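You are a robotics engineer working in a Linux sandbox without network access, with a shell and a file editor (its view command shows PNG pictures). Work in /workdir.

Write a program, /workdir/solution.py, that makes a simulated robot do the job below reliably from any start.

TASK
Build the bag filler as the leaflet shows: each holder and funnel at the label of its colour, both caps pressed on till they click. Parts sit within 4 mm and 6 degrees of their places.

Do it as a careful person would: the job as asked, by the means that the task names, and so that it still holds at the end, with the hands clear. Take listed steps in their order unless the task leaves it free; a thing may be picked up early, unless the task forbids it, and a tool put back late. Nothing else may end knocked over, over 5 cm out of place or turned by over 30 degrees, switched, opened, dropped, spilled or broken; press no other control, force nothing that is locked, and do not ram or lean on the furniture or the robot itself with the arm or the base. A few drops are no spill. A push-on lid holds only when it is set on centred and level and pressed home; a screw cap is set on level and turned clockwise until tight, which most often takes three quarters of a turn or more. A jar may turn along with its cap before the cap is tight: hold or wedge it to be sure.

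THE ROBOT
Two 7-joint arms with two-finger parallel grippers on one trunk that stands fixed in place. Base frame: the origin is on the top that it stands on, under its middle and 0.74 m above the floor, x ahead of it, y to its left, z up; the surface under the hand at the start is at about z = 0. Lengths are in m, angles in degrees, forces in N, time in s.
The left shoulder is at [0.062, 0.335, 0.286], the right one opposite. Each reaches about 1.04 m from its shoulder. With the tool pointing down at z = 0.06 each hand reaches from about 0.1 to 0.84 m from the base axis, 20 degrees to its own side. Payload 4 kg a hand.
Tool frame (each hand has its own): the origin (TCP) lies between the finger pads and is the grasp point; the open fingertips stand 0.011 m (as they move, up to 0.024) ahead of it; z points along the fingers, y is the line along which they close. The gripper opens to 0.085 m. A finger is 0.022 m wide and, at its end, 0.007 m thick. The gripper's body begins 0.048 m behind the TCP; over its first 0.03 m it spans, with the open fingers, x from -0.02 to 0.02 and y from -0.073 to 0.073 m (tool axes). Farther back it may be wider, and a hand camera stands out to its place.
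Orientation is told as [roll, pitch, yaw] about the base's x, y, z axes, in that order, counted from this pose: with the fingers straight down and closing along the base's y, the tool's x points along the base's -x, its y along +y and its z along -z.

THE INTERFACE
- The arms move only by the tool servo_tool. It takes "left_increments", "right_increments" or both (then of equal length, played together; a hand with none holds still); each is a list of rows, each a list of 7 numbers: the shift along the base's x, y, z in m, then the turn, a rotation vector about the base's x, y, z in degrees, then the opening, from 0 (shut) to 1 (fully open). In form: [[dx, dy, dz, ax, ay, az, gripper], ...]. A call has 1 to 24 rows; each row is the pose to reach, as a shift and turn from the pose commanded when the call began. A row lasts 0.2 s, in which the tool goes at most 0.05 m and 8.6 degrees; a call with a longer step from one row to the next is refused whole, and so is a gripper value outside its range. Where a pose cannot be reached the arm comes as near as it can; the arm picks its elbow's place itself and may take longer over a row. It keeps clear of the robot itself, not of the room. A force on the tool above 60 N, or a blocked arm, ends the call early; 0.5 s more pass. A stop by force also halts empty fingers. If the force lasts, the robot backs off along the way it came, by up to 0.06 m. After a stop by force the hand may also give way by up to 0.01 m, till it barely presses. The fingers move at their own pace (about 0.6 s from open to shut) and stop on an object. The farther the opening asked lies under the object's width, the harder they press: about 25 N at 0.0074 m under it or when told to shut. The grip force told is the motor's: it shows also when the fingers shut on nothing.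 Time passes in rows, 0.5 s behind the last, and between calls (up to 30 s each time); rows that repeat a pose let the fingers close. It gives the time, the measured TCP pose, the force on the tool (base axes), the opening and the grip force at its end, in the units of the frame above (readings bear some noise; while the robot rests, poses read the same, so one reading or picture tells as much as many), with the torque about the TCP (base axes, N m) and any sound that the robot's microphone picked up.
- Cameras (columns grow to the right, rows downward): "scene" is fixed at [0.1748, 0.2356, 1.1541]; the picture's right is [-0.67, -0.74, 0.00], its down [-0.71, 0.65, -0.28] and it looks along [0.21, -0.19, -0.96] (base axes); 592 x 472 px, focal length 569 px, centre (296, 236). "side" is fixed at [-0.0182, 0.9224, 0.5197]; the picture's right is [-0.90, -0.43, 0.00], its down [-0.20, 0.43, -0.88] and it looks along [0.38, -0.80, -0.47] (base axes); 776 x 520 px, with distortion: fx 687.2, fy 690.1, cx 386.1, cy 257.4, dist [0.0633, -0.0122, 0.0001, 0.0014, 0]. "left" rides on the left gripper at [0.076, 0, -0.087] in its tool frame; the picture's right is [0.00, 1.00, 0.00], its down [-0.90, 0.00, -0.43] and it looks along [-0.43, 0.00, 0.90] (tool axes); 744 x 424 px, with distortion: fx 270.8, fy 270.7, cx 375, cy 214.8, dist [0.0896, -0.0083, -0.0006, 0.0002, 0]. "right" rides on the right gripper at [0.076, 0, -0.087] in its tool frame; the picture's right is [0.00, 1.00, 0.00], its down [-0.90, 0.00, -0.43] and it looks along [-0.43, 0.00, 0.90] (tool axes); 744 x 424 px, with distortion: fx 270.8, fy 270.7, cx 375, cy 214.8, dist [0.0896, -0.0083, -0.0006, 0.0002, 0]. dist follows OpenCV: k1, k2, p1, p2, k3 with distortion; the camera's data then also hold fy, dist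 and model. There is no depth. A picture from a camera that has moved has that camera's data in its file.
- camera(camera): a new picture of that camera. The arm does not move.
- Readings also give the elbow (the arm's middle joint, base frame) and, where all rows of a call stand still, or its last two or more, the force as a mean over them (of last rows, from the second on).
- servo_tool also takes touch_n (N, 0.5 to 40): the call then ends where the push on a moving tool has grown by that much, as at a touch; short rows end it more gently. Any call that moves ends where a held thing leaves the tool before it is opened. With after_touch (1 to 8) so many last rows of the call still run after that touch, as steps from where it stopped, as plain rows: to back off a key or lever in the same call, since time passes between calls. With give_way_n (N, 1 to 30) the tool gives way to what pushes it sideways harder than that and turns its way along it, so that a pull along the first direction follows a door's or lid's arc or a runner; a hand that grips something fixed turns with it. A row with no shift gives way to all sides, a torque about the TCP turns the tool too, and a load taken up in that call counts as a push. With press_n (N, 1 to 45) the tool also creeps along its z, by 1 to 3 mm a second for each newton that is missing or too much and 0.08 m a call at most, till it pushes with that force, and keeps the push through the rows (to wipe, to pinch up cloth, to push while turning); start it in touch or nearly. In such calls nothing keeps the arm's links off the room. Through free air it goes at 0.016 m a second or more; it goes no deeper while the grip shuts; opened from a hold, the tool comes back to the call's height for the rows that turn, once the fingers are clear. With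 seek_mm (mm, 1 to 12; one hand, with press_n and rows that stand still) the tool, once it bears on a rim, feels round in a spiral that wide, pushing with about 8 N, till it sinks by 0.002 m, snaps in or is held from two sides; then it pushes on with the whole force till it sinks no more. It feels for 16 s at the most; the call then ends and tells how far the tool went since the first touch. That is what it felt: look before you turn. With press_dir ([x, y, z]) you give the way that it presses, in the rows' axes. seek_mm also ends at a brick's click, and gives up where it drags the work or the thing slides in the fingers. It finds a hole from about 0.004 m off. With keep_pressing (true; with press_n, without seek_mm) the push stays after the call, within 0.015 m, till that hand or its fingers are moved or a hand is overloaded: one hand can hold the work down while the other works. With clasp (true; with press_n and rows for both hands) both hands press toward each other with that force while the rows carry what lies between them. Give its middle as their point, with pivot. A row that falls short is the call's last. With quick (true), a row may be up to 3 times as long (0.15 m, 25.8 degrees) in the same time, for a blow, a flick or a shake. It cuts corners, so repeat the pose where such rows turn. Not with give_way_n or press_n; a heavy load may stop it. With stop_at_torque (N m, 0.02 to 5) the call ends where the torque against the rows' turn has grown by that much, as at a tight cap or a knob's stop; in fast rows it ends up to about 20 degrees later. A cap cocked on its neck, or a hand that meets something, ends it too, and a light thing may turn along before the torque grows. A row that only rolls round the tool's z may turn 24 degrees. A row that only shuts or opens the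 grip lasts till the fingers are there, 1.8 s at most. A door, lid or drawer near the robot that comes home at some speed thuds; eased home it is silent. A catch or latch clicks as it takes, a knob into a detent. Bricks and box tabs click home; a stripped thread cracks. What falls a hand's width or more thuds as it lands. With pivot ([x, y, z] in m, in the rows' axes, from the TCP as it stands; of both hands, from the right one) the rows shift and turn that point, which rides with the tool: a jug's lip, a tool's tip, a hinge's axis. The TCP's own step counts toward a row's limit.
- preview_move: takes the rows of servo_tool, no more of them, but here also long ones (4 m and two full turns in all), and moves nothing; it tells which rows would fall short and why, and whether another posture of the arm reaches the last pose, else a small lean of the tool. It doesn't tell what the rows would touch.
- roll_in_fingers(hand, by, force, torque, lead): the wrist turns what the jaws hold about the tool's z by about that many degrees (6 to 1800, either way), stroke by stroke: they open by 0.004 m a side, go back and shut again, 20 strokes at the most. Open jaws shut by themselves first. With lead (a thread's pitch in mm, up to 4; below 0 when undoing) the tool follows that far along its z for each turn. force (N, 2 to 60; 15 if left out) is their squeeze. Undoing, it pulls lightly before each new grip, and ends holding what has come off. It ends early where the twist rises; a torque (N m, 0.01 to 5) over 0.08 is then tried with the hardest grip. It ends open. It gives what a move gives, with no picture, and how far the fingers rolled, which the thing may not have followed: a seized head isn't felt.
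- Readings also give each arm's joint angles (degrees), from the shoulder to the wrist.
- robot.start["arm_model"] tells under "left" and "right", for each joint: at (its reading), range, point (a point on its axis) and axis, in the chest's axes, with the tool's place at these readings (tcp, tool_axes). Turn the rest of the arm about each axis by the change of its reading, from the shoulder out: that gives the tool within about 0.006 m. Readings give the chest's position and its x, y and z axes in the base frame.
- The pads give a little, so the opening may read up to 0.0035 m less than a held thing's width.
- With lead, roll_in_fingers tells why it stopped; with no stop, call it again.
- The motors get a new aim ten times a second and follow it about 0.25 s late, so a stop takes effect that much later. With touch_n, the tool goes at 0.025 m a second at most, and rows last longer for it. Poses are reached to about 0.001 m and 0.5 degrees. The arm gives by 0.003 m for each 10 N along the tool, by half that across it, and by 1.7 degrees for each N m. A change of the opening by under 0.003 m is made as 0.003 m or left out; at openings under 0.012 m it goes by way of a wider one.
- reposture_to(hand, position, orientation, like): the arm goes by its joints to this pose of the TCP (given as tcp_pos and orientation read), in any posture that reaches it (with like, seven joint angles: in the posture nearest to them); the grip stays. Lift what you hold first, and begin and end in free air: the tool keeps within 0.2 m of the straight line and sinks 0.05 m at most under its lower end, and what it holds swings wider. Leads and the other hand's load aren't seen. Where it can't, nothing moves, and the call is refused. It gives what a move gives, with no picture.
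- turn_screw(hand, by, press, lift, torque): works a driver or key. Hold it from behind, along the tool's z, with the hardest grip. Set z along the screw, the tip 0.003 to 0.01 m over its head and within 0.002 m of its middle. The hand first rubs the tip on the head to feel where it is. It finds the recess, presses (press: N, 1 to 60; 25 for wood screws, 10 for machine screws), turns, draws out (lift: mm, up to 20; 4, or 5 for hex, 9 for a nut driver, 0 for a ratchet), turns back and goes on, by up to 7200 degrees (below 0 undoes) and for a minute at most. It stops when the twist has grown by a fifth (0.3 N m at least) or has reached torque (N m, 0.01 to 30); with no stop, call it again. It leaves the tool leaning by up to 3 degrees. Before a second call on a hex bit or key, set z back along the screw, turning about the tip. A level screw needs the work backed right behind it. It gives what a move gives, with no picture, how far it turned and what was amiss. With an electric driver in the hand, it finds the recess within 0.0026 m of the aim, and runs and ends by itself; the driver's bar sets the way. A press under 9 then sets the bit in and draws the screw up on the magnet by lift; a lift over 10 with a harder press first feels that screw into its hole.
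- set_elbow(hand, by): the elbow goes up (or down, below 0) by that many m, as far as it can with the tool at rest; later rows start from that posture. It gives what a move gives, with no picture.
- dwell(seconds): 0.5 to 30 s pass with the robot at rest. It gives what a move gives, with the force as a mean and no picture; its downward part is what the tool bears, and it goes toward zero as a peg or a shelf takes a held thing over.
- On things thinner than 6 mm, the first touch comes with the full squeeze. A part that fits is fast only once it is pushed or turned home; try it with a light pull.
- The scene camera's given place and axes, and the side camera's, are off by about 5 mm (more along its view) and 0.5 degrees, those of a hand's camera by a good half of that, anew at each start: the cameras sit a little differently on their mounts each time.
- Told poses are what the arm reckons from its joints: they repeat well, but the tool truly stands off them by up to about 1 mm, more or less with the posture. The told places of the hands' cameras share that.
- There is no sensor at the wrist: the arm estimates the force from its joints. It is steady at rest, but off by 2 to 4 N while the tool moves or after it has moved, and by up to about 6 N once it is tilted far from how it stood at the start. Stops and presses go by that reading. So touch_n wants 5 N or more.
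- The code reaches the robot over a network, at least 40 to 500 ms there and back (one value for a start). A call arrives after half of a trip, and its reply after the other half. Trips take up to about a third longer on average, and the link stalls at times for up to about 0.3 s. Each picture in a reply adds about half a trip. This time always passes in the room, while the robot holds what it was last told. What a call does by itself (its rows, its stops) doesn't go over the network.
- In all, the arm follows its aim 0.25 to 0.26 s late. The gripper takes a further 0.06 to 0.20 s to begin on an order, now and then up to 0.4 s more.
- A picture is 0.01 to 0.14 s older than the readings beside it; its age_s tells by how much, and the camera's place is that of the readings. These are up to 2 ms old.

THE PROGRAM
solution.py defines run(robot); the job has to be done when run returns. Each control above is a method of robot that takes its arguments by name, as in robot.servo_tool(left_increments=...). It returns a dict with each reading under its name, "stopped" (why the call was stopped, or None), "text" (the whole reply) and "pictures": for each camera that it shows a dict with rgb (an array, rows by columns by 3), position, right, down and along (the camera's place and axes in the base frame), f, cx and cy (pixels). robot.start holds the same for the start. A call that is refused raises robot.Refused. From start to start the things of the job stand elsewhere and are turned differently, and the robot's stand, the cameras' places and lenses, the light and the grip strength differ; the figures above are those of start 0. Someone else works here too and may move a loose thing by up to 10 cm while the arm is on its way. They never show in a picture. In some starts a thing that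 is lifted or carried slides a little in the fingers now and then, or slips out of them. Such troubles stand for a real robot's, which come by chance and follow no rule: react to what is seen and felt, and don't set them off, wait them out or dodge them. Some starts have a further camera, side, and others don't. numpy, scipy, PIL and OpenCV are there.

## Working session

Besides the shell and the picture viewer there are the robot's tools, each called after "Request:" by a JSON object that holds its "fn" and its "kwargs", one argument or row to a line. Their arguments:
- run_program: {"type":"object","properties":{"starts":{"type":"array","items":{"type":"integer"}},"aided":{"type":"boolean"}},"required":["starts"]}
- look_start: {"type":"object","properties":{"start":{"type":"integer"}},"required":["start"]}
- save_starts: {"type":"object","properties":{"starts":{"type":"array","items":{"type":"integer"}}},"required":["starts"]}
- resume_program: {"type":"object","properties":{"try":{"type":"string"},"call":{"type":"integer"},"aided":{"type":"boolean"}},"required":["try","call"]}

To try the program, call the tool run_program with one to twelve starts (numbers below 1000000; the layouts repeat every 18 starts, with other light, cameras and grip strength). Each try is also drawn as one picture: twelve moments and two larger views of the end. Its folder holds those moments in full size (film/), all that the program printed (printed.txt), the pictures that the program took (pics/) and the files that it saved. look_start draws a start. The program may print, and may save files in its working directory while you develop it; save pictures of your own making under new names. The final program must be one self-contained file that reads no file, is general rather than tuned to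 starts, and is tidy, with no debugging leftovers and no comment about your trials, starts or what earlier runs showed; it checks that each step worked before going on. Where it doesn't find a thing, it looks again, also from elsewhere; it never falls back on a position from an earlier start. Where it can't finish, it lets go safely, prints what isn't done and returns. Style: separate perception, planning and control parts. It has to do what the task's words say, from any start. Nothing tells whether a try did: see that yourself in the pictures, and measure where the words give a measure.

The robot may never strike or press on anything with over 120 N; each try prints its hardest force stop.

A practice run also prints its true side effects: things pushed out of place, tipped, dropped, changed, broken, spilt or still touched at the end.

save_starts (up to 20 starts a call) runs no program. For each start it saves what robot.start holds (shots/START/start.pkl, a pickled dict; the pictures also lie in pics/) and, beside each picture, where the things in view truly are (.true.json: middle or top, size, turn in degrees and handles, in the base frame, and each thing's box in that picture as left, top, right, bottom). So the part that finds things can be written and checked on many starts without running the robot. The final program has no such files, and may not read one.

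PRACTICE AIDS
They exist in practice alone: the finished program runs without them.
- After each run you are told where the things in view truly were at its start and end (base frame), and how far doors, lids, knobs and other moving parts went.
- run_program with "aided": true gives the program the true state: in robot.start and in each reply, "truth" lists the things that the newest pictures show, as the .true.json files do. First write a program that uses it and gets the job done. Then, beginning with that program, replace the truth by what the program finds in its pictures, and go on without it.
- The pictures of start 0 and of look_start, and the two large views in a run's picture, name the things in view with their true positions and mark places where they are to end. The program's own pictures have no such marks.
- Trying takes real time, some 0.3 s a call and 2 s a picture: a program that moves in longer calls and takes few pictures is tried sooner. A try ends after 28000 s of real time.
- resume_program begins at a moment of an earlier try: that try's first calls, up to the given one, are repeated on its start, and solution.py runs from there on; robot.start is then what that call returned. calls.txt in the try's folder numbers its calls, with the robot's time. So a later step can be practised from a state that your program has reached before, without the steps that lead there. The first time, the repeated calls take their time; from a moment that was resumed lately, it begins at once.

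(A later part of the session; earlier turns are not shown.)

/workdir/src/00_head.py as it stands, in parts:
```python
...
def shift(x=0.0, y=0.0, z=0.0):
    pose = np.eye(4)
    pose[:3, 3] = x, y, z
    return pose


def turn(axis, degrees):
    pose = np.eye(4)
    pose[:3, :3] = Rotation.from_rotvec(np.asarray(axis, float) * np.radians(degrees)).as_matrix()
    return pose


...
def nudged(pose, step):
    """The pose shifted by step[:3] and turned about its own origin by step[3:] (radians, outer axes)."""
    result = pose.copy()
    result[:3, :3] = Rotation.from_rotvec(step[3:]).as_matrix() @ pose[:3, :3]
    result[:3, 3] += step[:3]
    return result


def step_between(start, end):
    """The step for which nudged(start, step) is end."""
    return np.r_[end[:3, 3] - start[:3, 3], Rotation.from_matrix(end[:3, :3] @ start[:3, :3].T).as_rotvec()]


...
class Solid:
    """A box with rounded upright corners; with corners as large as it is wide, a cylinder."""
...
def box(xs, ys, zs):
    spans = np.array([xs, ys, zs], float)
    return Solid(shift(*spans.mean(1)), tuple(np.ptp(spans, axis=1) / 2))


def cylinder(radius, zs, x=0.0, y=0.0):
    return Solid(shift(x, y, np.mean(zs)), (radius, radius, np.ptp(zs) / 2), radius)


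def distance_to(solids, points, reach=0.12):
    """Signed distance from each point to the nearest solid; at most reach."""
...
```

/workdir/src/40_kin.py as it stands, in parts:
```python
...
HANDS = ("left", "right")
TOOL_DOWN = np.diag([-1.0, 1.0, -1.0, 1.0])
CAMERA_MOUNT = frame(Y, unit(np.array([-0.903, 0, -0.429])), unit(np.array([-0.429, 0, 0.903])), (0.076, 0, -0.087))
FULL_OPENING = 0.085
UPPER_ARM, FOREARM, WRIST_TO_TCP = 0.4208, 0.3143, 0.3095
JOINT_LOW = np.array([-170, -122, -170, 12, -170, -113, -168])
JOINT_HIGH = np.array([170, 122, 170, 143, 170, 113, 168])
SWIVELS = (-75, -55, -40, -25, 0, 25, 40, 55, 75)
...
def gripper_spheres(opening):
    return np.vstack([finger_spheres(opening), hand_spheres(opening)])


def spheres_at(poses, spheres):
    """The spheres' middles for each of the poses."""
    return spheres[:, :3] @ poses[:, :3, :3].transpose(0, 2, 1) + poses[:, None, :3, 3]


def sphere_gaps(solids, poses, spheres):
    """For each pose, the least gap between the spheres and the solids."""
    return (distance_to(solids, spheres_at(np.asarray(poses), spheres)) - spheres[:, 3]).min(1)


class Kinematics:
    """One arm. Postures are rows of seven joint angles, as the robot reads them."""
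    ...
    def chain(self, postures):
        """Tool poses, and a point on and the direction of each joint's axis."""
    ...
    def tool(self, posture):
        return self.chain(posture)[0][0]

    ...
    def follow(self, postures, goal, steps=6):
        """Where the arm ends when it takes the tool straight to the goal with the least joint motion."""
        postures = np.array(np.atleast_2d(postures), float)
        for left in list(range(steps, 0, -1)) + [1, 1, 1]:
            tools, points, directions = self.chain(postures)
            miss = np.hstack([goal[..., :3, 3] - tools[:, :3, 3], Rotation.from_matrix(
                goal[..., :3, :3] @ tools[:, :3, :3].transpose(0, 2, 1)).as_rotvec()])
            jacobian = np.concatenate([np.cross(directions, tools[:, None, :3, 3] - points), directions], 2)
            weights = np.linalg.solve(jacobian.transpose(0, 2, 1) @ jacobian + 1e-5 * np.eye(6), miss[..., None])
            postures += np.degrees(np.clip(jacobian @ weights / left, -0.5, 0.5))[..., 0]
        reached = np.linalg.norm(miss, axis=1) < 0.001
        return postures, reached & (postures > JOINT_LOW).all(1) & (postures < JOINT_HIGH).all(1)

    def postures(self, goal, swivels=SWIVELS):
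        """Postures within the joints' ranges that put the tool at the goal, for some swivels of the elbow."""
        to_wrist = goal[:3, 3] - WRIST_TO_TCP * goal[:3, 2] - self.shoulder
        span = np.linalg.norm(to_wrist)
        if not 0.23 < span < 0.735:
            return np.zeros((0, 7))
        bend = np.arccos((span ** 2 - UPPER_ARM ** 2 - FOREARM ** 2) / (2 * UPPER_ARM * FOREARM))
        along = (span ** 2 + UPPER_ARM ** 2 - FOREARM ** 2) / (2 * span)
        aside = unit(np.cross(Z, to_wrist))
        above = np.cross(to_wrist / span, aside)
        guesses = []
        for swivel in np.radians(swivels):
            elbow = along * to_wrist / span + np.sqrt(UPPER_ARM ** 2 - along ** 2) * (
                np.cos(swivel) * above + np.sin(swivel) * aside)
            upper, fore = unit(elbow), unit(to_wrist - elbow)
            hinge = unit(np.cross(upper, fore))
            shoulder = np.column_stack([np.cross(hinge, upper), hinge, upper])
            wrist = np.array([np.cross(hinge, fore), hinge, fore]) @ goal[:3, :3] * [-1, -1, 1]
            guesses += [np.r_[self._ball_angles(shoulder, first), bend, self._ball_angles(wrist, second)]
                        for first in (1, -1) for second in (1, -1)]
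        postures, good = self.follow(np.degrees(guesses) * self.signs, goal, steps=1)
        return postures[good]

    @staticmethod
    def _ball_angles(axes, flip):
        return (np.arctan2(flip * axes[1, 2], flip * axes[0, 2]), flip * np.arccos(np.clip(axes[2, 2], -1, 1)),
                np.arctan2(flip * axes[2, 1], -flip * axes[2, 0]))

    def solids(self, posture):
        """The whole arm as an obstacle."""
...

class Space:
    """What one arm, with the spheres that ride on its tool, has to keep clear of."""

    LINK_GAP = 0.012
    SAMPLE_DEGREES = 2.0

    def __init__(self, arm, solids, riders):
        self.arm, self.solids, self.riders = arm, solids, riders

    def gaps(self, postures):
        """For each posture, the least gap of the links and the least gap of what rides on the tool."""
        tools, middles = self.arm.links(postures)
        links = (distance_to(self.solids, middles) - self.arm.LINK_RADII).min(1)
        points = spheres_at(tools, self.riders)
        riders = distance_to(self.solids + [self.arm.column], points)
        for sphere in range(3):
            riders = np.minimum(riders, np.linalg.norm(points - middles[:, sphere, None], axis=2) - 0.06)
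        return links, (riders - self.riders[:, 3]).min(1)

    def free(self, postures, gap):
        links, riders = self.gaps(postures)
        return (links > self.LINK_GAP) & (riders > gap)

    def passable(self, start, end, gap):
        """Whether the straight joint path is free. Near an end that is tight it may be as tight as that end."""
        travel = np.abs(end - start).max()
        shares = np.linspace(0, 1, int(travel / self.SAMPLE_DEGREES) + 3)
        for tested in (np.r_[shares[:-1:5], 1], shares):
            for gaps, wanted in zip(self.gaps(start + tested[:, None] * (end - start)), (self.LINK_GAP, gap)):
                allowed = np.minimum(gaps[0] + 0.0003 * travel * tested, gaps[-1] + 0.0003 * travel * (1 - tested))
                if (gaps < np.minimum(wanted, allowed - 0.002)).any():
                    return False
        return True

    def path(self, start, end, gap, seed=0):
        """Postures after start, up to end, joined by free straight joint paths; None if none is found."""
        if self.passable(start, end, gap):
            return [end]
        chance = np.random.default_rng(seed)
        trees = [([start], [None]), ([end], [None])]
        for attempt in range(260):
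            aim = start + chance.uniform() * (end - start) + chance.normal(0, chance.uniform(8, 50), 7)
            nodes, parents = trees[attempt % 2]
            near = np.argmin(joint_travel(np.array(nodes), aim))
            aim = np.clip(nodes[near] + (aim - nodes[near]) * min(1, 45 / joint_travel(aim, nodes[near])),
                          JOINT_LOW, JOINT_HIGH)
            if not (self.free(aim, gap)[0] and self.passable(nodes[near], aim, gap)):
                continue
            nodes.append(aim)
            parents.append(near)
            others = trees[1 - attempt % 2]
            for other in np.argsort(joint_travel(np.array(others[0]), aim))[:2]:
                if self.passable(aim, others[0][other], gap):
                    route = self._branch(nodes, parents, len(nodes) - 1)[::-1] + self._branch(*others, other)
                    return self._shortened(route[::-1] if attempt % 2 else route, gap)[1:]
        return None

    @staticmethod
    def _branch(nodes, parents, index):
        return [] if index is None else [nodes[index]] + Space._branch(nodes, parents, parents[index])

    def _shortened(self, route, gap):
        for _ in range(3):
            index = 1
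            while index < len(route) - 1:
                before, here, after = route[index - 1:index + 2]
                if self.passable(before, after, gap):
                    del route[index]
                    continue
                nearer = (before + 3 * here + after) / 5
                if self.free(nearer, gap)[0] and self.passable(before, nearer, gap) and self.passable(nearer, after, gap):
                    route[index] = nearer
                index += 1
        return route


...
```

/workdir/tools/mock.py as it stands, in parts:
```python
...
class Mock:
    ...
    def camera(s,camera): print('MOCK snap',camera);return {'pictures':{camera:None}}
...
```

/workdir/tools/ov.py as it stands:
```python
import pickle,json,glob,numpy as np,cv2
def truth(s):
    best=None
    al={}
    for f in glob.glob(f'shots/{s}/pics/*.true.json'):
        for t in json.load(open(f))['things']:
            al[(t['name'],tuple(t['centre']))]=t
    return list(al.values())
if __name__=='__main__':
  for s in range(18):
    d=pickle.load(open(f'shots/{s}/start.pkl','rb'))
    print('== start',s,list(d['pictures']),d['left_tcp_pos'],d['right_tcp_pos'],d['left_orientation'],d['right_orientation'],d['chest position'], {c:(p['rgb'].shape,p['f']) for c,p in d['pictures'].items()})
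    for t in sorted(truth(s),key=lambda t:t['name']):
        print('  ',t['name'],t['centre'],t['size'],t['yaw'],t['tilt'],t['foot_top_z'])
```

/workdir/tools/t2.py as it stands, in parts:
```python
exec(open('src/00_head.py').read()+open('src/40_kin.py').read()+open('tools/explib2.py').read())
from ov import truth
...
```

```bash
cd /workdir; python3 - <<'E'
s=open('src/40_kin.py').read()
s=s.replace("JOINT_LOW = np.array([-170, -122, -170, 12, -170, -113, -168])\nJOINT_HIGH = np.array([170, 122, 170, 143, 170, 113, 168])",
"JOINT_LOW = np.array([-172, -123, -172, 10, -172, 5, -172])\nJOINT_HIGH = np.array([172, 123, 172, 144, 172, 115, 172])\nJOINT_RESERVE = np.array([6, 4, 6, 1.5, 6, 4, 6])")
s=s.replace('''        reached = np.linalg.norm(miss, axis=1) < 0.001
        return postures, reached & (postures > JOINT_LOW).all(1) & (postures < JOINT_HIGH).all(1)
''','''        return postures, (np.linalg.norm(miss, axis=1) < 0.001) & in_range(postures)

    def track(self, posture, poses):
        """The postures in which the arm takes the tool through closely spaced poses, as far as it gets."""
        postures = []
        for pose in poses:
            posture, good = self.follow(posture, pose, steps=1)
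            if not good[0]:
                break
            postures.append(posture[0])
        return np.reshape(postures, (-1, 7))
''')
s=s.replace("for left in list(range(steps, 0, -1)) + [1, 1, 1]:","for left in list(range(steps, 0, -1)) + [1, 1, 1]:")
s=s.replace('''            guesses += [np.r_[self._ball_angles(shoulder, first), bend, self._ball_angles(wrist, second)]
                        for first in (1, -1) for second in (1, -1)]
''','''            guesses += [np.r_[self._ball_angles(shoulder, flip), bend, self._ball_angles(wrist, 1)] for flip in (1, -1)]
''').replace("        return postures[good]\n","        return postures[good & in_range(postures, JOINT_RESERVE)]\n")
a=s.index("class Space:")
s=s[:a]+'''class Space:
    """What one arm, with the spheres that ride on its tool, has to keep clear of."""

    LINK_GAP, LEAST_LINK_GAP = 0.022, 0.006

    def __init__(self, arm, solids, riders, gap=0.018):
        self.arm, self.solids, self.riders, self.gap = arm, solids, riders, gap

    def link_gaps(self, postures):
        return (distance_to(self.solids, self.arm.links(postures)[1]) - self.arm.LINK_RADII).min(1)

    def gaps(self, postures):
        """For each posture, the least gap of the links and the least gap of what rides on the tool."""
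        tools, middles = self.arm.links(postures)
        points = np.hstack([middles, spheres_at(tools, self.riders)])
        outside = distance_to(self.solids, points) - np.r_[self.arm.LINK_RADII, self.riders[:, 3]]
        links, riders = np.split(outside, [middles.shape[1]], axis=1)
        points = points[:, middles.shape[1]:]
        own = distance_to([self.arm.column], points)
        for sphere in range(3):
            own = np.minimum(own, np.linalg.norm(points - middles[:, sphere, None], axis=2) - 0.06)
        return links.min(1), np.minimum(riders, own - self.riders[:, 3]).min(1)

    def clear_along(self, postures):
        """Whether a run of postures is free. Near an end that is tight it may be as tight as that end."""
        gone = np.r_[0, np.cumsum(np.abs(np.diff(postures, axis=0)).max(1))]
        for gaps, wanted in zip(self.gaps(postures), (self.LINK_GAP, self.gap)):
            allowed = np.minimum(gaps[0] + 0.0003 * gone, gaps[-1] + 0.0003 * (gone[-1] - gone)) - 0.002
            if (gaps < np.minimum(wanted, allowed)).any():
                return False
        return True

    def passable(self, start, end):
        return all(self.clear_along(joint_line(start, end, spacing)) for spacing in (10.0, 2.0))

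    def lead_on(self, postures, onward, gap):
        """Which of the postures let the tool go on through the onward poses, the links clear by gap."""
        good = self.link_gaps(postures) > gap
        for pose in onward:
            postures, reached = self.arm.follow(postures, pose)
            good &= reached & (self.link_gaps(postures) > gap)
        return good

    def postures(self, goal, onward=()):
        postures = self.arm.postures(goal)
        return postures[self.lead_on(postures, onward, self.LINK_GAP)] if len(postures) else postures

    def route(self, start, goal, onward=(), seed=0):
        """Closely spaced postures from start to a goal pose or a goal posture; None if none are found."""
        if np.ndim(goal) == 1:
            ends = np.array([goal], float)
        else:
            line = pose_line(self.arm.tool(start), goal, 0.015, 3.0)
            run = self.arm.track(start, line)
            if len(run) == len(line) and self.lead_on(run[-1:], onward, self.LINK_GAP * 0.7)[0] \\
                    and self.clear_along(np.vstack([start, run])):
                return run
            ends = self.postures(goal, onward)
        for end in sorted(ends, key=lambda posture: joint_travel(posture, start))[:3]:
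            corners = self._search(start, end, np.random.default_rng(seed))
            if corners:
                return np.vstack([joint_line(a, b, 3.0)[1:] for a, b in zip(corners, corners[1:])])
        return None

    def _search(self, start, end, chance):
        """Grows a tree of free postures from either end till they meet; gives the corners of the path."""
        if self.passable(start, end):
            return [start, end]
        lowest_aim = max(min(-self.arm.tool(posture)[2, 2] for posture in (start, end)) - 0.25, -0.2)
        trees = [([start], [None]), ([end], [None])]
        for attempt in range(400):
            aim = start + chance.uniform() * (end - start) + chance.normal(0, chance.uniform(5, 45), 7)
            (nodes, parents), others = trees[attempt % 2], trees[1 - attempt % 2]
            near = np.argmin(joint_travel(np.array(nodes), aim))
            aim = nodes[near] + (aim - nodes[near]) * min(1, 45 / joint_travel(aim, nodes[near]))
            aim = np.clip(aim, JOINT_LOW + 3 * JOINT_RESERVE, JOINT_HIGH - JOINT_RESERVE)
            if -self.arm.tool(aim)[2, 2] < lowest_aim or not self._free(aim) or not self.passable(nodes[near], aim):
                continue
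            nodes.append(aim)
            parents.append(near)
            for other in np.argsort(joint_travel(np.array(others[0]), aim))[:2]:
                if self.passable(aim, others[0][other]):
                    corners = self._branch(nodes, parents, len(nodes) - 1)[::-1] + self._branch(*others, other)
                    return self._shortened(corners[::-1] if attempt % 2 else corners)
        return None

    def _free(self, posture):
        links, riders = self.gaps(posture)
        return links[0] > self.LINK_GAP and riders[0] > self.gap

    @staticmethod
    def _branch(nodes, parents, index):
        return [] if index is None else [nodes[index]] + Space._branch(nodes, parents, parents[index])

    def _shortened(self, corners):
        for _ in range(3):
            index = 1
            while index < len(corners) - 1:
                before, here, after = corners[index - 1:index + 2]
                if self.passable(before, after):
                    del corners[index]
                    continue
                nearer = (before + 3 * here + after) / 5
                if self._free(nearer) and self.passable(before, nearer) and self.passable(nearer, after):
                    corners[index] = nearer
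                index += 1
        return corners

    def safe_drift(self, posture, route):
        """How many of the route's tool poses the arm can run through while it picks its elbow itself."""
        run = self.arm.track(posture, self.arm.chain(route)[0])
        if not len(run):
            return 0
        planned = route[:len(run)]
        floor = np.minimum(self.link_gaps(planned) - 0.004, 2 * self.LEAST_LINK_GAP)
        good = (self.link_gaps(run) > floor) & (np.abs(run - planned).max(1) < 32)
        return len(run) if good.all() else int(np.argmin(good))


def in_range(postures, reserve=0):
    return ((postures > JOINT_LOW + reserve) & (postures < JOINT_HIGH - reserve)).all(-1)


def joint_travel(a, b):
    return np.linalg.norm((a - b) * [1, 1, 1, 1, 0.7, 0.7, 0.5], axis=-1)


def joint_line(start, end, spacing):
    return np.linspace(start, end, int(np.abs(end - start).max() / spacing) + 2)


def pose_line(start, end, metres, degrees):
    """Poses after start, up to end, in equal steps no longer than given."""
    step = step_between(start, end)
    count = int(max(np.linalg.norm(step[:3]) / metres, np.degrees(np.linalg.norm(step[3:])) / degrees)) + 1
    return [nudged(start, step * (index + 1) / count) for index in range(count)]

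'''
open('src/40_kin.py','w').write(s)
E
cat > src/60_hand.py <<'E'

# ======================================================================================================
# Control: one hand
# ======================================================================================================

class Setback(Exception):
    """A step did not work out; the job looks again and goes on from what it then sees."""


class Link:
    """The robot, and its newest readings."""

    def __init__(self, robot):
        self.robot, self.readings = robot, robot.start

    def call(self, control, **arguments):
        self.readings = getattr(self.robot, control)(**arguments)
        return self.readings


class Hand:
    ROW_METRES, ROW_DEGREES, MOST_ROWS = 0.036, 6.5, 23

    def __init__(self, link, name):
        self.link, self.name, self.arm = link, name, Kinematics(name)
        self.asked_opening = FULL_OPENING
        self.lost_load = False

    def read(self, what):
        return self.link.readings[f"{self.name}_{what}"]

    @property
    def pose(self):
        pose = shift(*self.read("tcp_pos"))
        pose[:3, :3] = Rotation.from_euler("xyz", self.read("orientation"), degrees=True).as_matrix()
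        return pose @ TOOL_DOWN

    @property
    def posture(self):
        return np.array(self.read("joint angles"))

    @property
    def opening(self):
        return self.read("grip_width")

    def is_at(self, goal, metres=0.004, degrees=2.0):
        miss = step_between(self.pose, goal)
        return np.linalg.norm(miss[:3]) < metres and np.degrees(np.linalg.norm(miss[3:])) < degrees

    def _note(self, reply):
        stopped = reply["stopped"] or ""
        self.lost_load |= "left the tool" in stopped
        return stopped

    def servo(self, steps, **options):
        """Plays rows given as steps from the commanded pose; gives the reason of a stop, or ''."""
        grip = float(np.clip(self.asked_opening / FULL_OPENING, 0, 1))
        rows = [[*map(float, step[:3]), *map(float, np.degrees(step[3:])), grip] for step in steps]
        return self._note(self.link.call("servo_tool", **{f"{self.name}_increments": rows}, **options))

    def glide(self, poses, **options):
        """Takes the tool through the poses, one row each."""
        for first in range(0, len(poses), self.MOST_ROWS):
            start, piece = self.pose, list(poses[first:first + self.MOST_ROWS])
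            stopped = self.servo([step_between(start, pose) for pose in piece + piece[-1:]], **options)
            if stopped:
                return stopped
        return ""

    def move(self, goal, row=0.02, **options):
        """Takes the tool straight to the goal."""
        return self.glide(pose_line(self.pose, goal, row, 4.0), **options)

    def settle_at(self, goal):
        """Takes the tool to a near goal, as exactly as the arm can."""
        for _ in range(3):
            if self.is_at(goal, 0.0004, 0.25):
                break
            if self.move(goal):
                raise Setback(f"the {self.name} hand was stopped on its way")

    def set_opening(self, opening):
        self.asked_opening = opening
        self.servo([np.zeros(6)] * 2)

    def reposture(self, posture):
        goal = self.arm.tool(posture)
        angles = Rotation.from_matrix((goal @ TOOL_DOWN)[:3, :3]).as_euler("xyz", degrees=True)
        try:
            return self._note(self.link.call("reposture_to", hand=self.name, position=goal[:3, 3].tolist(),
                                             orientation=angles.tolist(), like=posture.tolist()))
        except self.link.robot.Refused as refusal:
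            return str(refusal)

    def _rows_along(self, route):
        """The tool poses of a route, thinned out to what the arm covers in one row each."""
        rows, last = [], self.pose
        poses = [pose for a, b in itertools.pairwise([last, *self.arm.chain(route)[0]])
                 for pose in pose_line(a, b, self.ROW_METRES / 2, self.ROW_DEGREES / 2)]
        for pose, following in zip(poses, poses[1:] + [None]):
            step = None if following is None else step_between(last, following)
            if step is None or np.linalg.norm(step[:3]) > self.ROW_METRES \
                    or np.degrees(np.linalg.norm(step[3:])) > self.ROW_DEGREES:
                rows.append(pose)
                last = pose
        return rows

    def _run(self, space, route, arrived):
        """Runs a route, putting the elbow back on it where it has drifted. False where the arm was stopped."""
        done = 0
        while done < len(route):
            count = space.safe_drift(self.posture, route[done:])
            if count:
                done += count
                if self.glide(self._rows_along(route[done - count:done])):
                    return False
            else:
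                ahead = range(min(done + 10, len(route)), done, -1)
                done = next((end for end in ahead if space.passable(self.posture, route[end - 1])), done + 1)
            drifted = np.abs(self.posture - route[done - 1]).max() > 6 and not (done == len(route) and arrived())
            if (drifted or not count) and self.reposture(route[done - 1]):
                return False
        return True

    def travel(self, space, goal, onward=()):
        """Goes to a pose (or a posture) through free air, ending so that the onward poses can be reached."""
        def arrived():
            if np.ndim(goal) == 1:
                return np.abs(self.arm.links(self.posture)[1] - self.arm.links(goal)[1]).max() < 0.04
            return self.is_at(goal) and space.lead_on(self.posture, onward, space.LEAST_LINK_GAP)[0]

        for attempt in range(4):
            if arrived():
                return True
            route = space.route(self.posture, goal, onward, seed=attempt)
            if route is None:
                return False
            self._run(space, route, arrived)
            if self.lost_load:
                raise Setback(f"what the {self.name} hand carried has slipped out")
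        return arrived()

E
cat > tools/explib3.py <<'E'
import pickle,time
def tpose(t): return shift(*t['centre'])@turn(Z,t['yaw'])
def truth_solids(things):
    s=[box((-1,1),(-1,1.5),(-0.1,0)),box((0.26,1),(-1,1.5),(0.659,0.68)),box((0.68,1),(-1,1.5),(0,1)),box((-1,1),(-1,-0.65),(0,1)),
       box((-0.11,0.075),(-0.055,0.055),(0,0.135)),Solid(shift(-0.085,0,0.44)@turn(Y,-12.4),(0.03,0.03,0.33),0.03)]
    for t in things:
        if 'leaflet' in t['name']: s.append(Solid(shift(*t['centre'])@turn(Y,36)@shift(0.05),(0.055,0.21,0.165)))
        elif t['tilt']>30: s.append(cylinder(0.05,(0,0.06),*t['centre'][:2]))
        else: s.append(Solid(tpose(t),tuple(np.array(t['size'])/2)))
    return s
def view_pose(target,dist,az,lean,beta=10):
    R=turn(Z,az)@turn(Y,-lean)@TOOL_DOWN;C=R@CAMERA_MOUNT
    ray=C[:3,2]*np.cos(np.radians(beta))-C[:3,1]*np.sin(np.radians(beta))
    return shift(*(np.array(target)-dist*ray-C[:3,3]))@R
PARK={'left':np.array([-60.,-12,0,124,0,68,0]),'right':np.array([-15.,-12,0,124,0,68,0])}
class LogLink(Link):
    def call(s,c,**a):
        t=s.readings['time'];o=super().call(c,**a)
        h=a.get('hand') or ('left' if 'left_increments' in a else 'right')
        print(' ',c[:5],h,len(a.get(h+'_increments',[])),round(o['time']-t,1),o[h+'_tcp_pos'],np.round(o[h+'_joint angles']).astype(int),'F',o[h+'_force'],o[h+'_grip_width'],(o['stopped'] or '')[:90],{k:v for k,v in o.items() if k not in s.robot.start and 'allow' not in k and 'mean' not in k and 'stopped' not in k} or '')
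        return o
class Rig:
    def __init__(s,robot):
        s.r=robot;s.link=LogLink(robot);s.h={h:Hand(s.link,h) for h in HANDS};s.things=list(robot.start['truth']);s.log=[];s.load={h:np.zeros((0,4)) for h in HANDS};s.near=False
    def space(s,h):
        o=s.h[HANDS[h=='left']];os=o.arm.solids(o.posture)
        return Space(s.h[h].arm,truth_solids(s.things)+(os[:12] if s.near else os),np.vstack([gripper_spheres(s.h[h].opening),s.load[h]]))
    def travel(s,h,T,onward=()):
        sp=s.space(h)
        if np.ndim(T)==2 and sphere_gaps(sp.solids,[T],sp.riders)[0]<0.012: return False
        return s.h[h].travel(sp,T,onward)
    def snap(s,h,tag):
        o=s.r.camera(camera=h);s.log.append(dict(tag=tag,hand=h,pic=o['pictures'][h],truth=o.get('truth'),tools={k:s.h[k].pose for k in HANDS},w={k:s.h[k].opening for k in HANDS}))
    def save(s): pickle.dump(s.log,open('log.pkl','wb'))
    def find(s,name,i=0): return [t for t in s.things if t['name']==name][i]
E
cat > tools/exp_show.py <<'E'
def run(robot):
    g=Rig(robot)
    def show(h,t,tag,z,yaw,w,zc,L):
        oh=HANDS[h=='left'];a=g.h[h]
        T=shift(*t['centre'][:2],z)@turn(Z,yaw)@TOOL_DOWN;H=shift(z=0.26-z)@T
        g.things.remove(t)
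        assert g.travel(h,H,[T])
        a.set_opening(w+0.025);a.move(T);a.settle_at(T);a.set_opening(0);a.move(H)
        g.load[h]=np.array([(0,0,zz,0.03) for zz in np.linspace(0,L-0.025,5)])
        sg=1 if h=='left' else -1
        P=np.array([0.33,0.17*sg,0.24]);S=shift(*P)@turn(Z,180)@TOOL_DOWN
        Q=a.arm.postures(S,(75*sg,));assert g.travel(h,Q[np.argmin(joint_travel(Q,a.posture))])
        g.snap(h,tag+'_held');g.near=True
        for d,az,lean in itertools.product((0.17,),(0,-20,20),(70,60)):
            if g.travel(oh,view_pose(P+[0,0,zc],d,-az*sg+90*sg,lean)):
                g.snap(oh,tag+'_side')
                a.move(shift(*P)@turn(Z,70)@shift(*-P)@S);g.snap(oh,tag+'_side');a.move(S)
                a.move(shift(*P)@turn(X,-25*sg)@shift(*-P)@S);g.snap(oh,tag+'_under');a.move(S)
                assert g.travel(oh,PARK[oh]);break
        g.save();g.near=False
        assert g.travel(h,H,[T])
        a.move(shift(z=0.01)@T);a.move(shift(z=-0.004)@T,touch_n=6);a.set_opening(w+0.025);a.move(H);a.set_opening(0.085);g.load[h]=np.zeros((0,4))
        g.things.append(t)
    assert g.travel('left',PARK['left'])
    show('right',g.find('red funnel'),'funnel',0.092,180,0.059,-0.04,0.084)
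    show('right',g.find('stopper',0),'stopper',0.092,180,0.018,-0.045,0.084)
    assert g.travel('right',PARK['right'])
    show('left',g.find('locking cap',1),'cap',0.038,93,0.023,-0.02,0.03)
    show('left',g.find('upright',1),'upright',0.128,183,0.012,-0.07,0.12)
E
cat src/00_head.py src/40_kin.py src/60_hand.py tools/explib3.py tools/exp_show.py > solution.py; time python3 tools/mock.py 0 > view/m.txt 2>&1; grep -c servo view/m.txt; grep -c repos view/m.txt; grep -v -E '^  (servo|repos)' view/m.txt | tail -22
```

```text
10
2
Traceback (most recent call last):
  File "/workdir/tools/mock.py", line 22, in <module>
    M=runpy.run_path('solution.py');m=Mock(int(sys.argv[1]),M);os.chdir('/tmp');M['run'](m)
                                                                                ~~~~~~~~^^^
  File "solution.py", line 617, in run
    show('right',g.find('red funnel'),'funnel',0.092,180,0.059,-0.04,0.084)
    ~~~~^^^^^^^^^^^^^^^^^^^^^^^^^^^^^^^^^^^^^^^^^^^^^^^^^^^^^^^^^^^^^^^^^^^
  File "solution.py", line 604, in show
    Q=a.arm.postures(S,(75*sg,));assert g.travel(h,Q[np.argmin(joint_travel(Q,a.posture))])
                                        ~~~~~~~~^^^^^^^^^^^^^^^^^^^^^^^^^^^^^^^^^^^^^^^^^^^
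AssertionError
real	0m1.951s
user	0m1.819s
sys	0m0.120s
```

```bash
cd /workdir; ls -la . src tools runs view | head -120; wc -l src/*.py tools/*.py
```

```text
.:
total 68
drwxr-xr-x  9 agent agent  4096 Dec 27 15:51 .
drwxr-xr-x 22 root  root   4096 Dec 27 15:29 ..
drwxr-xr-x  2 agent agent  4096 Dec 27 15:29 pics
drwxr-xr-x  8 agent agent  4096 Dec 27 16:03 runs
drwxr-xr-x 20 agent agent  4096 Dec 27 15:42 shots
-rw-r--r--  1 agent agent 29416 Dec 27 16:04 solution.py
drwxr-xr-x  2 agent agent  4096 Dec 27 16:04 src
drwxr-xr-x  3 agent agent  4096 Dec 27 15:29 start0
drwxr-xr-x  2 agent agent  4096 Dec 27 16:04 tools
drwxr-xr-x  2 agent agent  4096 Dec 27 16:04 view

runs:
total 32
drwxr-xr-x 8 agent agent 4096 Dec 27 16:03 .
drwxr-xr-x 9 agent agent 4096 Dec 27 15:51 ..
drwxr-xr-x 4 agent agent 4096 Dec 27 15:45 002_start0
drwxr-xr-x 4 agent agent 4096 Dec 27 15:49 003_start10
drwxr-xr-x 4 agent agent 4096 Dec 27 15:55 004_start0
drwxr-xr-x 4 agent agent 4096 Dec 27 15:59 005_start0
drwxr-xr-x 4 agent agent 4096 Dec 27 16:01 006_start0
drwxr-xr-x 4 agent agent 4096 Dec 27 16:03 007_start0

src:
total 36
drwxr-xr-x 2 agent agent  4096 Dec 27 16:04 .
drwxr-xr-x 9 agent agent  4096 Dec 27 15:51 ..
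-rw-r--r-- 1 agent agent  3853 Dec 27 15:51 00_head.py
-rw-r--r-- 1 agent agent 15427 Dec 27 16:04 40_kin.py
-rw-r--r-- 1 agent agent  6004 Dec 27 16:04 60_hand.py

tools:
total 56
drwxr-xr-x 2 agent agent 4096 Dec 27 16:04 .
drwxr-xr-x 9 agent agent 4096 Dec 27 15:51 ..
-rw-r--r-- 1 agent agent 1694 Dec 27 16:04 exp_show.py
-rw-r--r-- 1 agent agent 3107 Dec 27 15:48 explib.py
-rw-r--r-- 1 agent agent 4046 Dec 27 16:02 explib2.py
-rw-r--r-- 1 agent agent 2438 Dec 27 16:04 explib3.py
-rw-r--r-- 1 agent agent  909 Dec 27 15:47 k0.py
-rw-r--r-- 1 agent agent 1310 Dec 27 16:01 mock.py
-rw-r--r-- 1 agent agent  715 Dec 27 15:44 mont.py
-rw-r--r-- 1 agent agent  707 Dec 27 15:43 ov.py
-rw-r--r-- 1 agent agent 1109 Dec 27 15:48 room.py
-rw-r--r-- 1 agent agent 1241 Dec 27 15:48 room2.py
-rw-r--r-- 1 agent agent  576 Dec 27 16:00 t2.py
-rw-r--r-- 1 agent agent 1453 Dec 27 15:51 t_kin.py

view:
total 3568
drwxr-xr-x 2 agent agent    4096 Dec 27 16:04 .
drwxr-xr-x 9 agent agent    4096 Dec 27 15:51 ..
-rw-r--r-- 1 agent agent 3612602 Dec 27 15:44 b.png
-rw-r--r-- 1 agent agent    2345 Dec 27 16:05 m.txt
-rw-r--r-- 1 agent agent   28443 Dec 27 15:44 ov.txt
  117 src/00_head.py
  298 src/40_kin.py
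  142 src/60_hand.py
   29 tools/exp_show.py
   53 tools/explib.py
   57 tools/explib2.py
   35 tools/explib3.py
   17 tools/k0.py
   22 tools/mock.py
   15 tools/mont.py
   14 tools/ov.py
   19 tools/room.py
   17 tools/room2.py
    8 tools/t2.py
   25 tools/t_kin.py
  868 total
```

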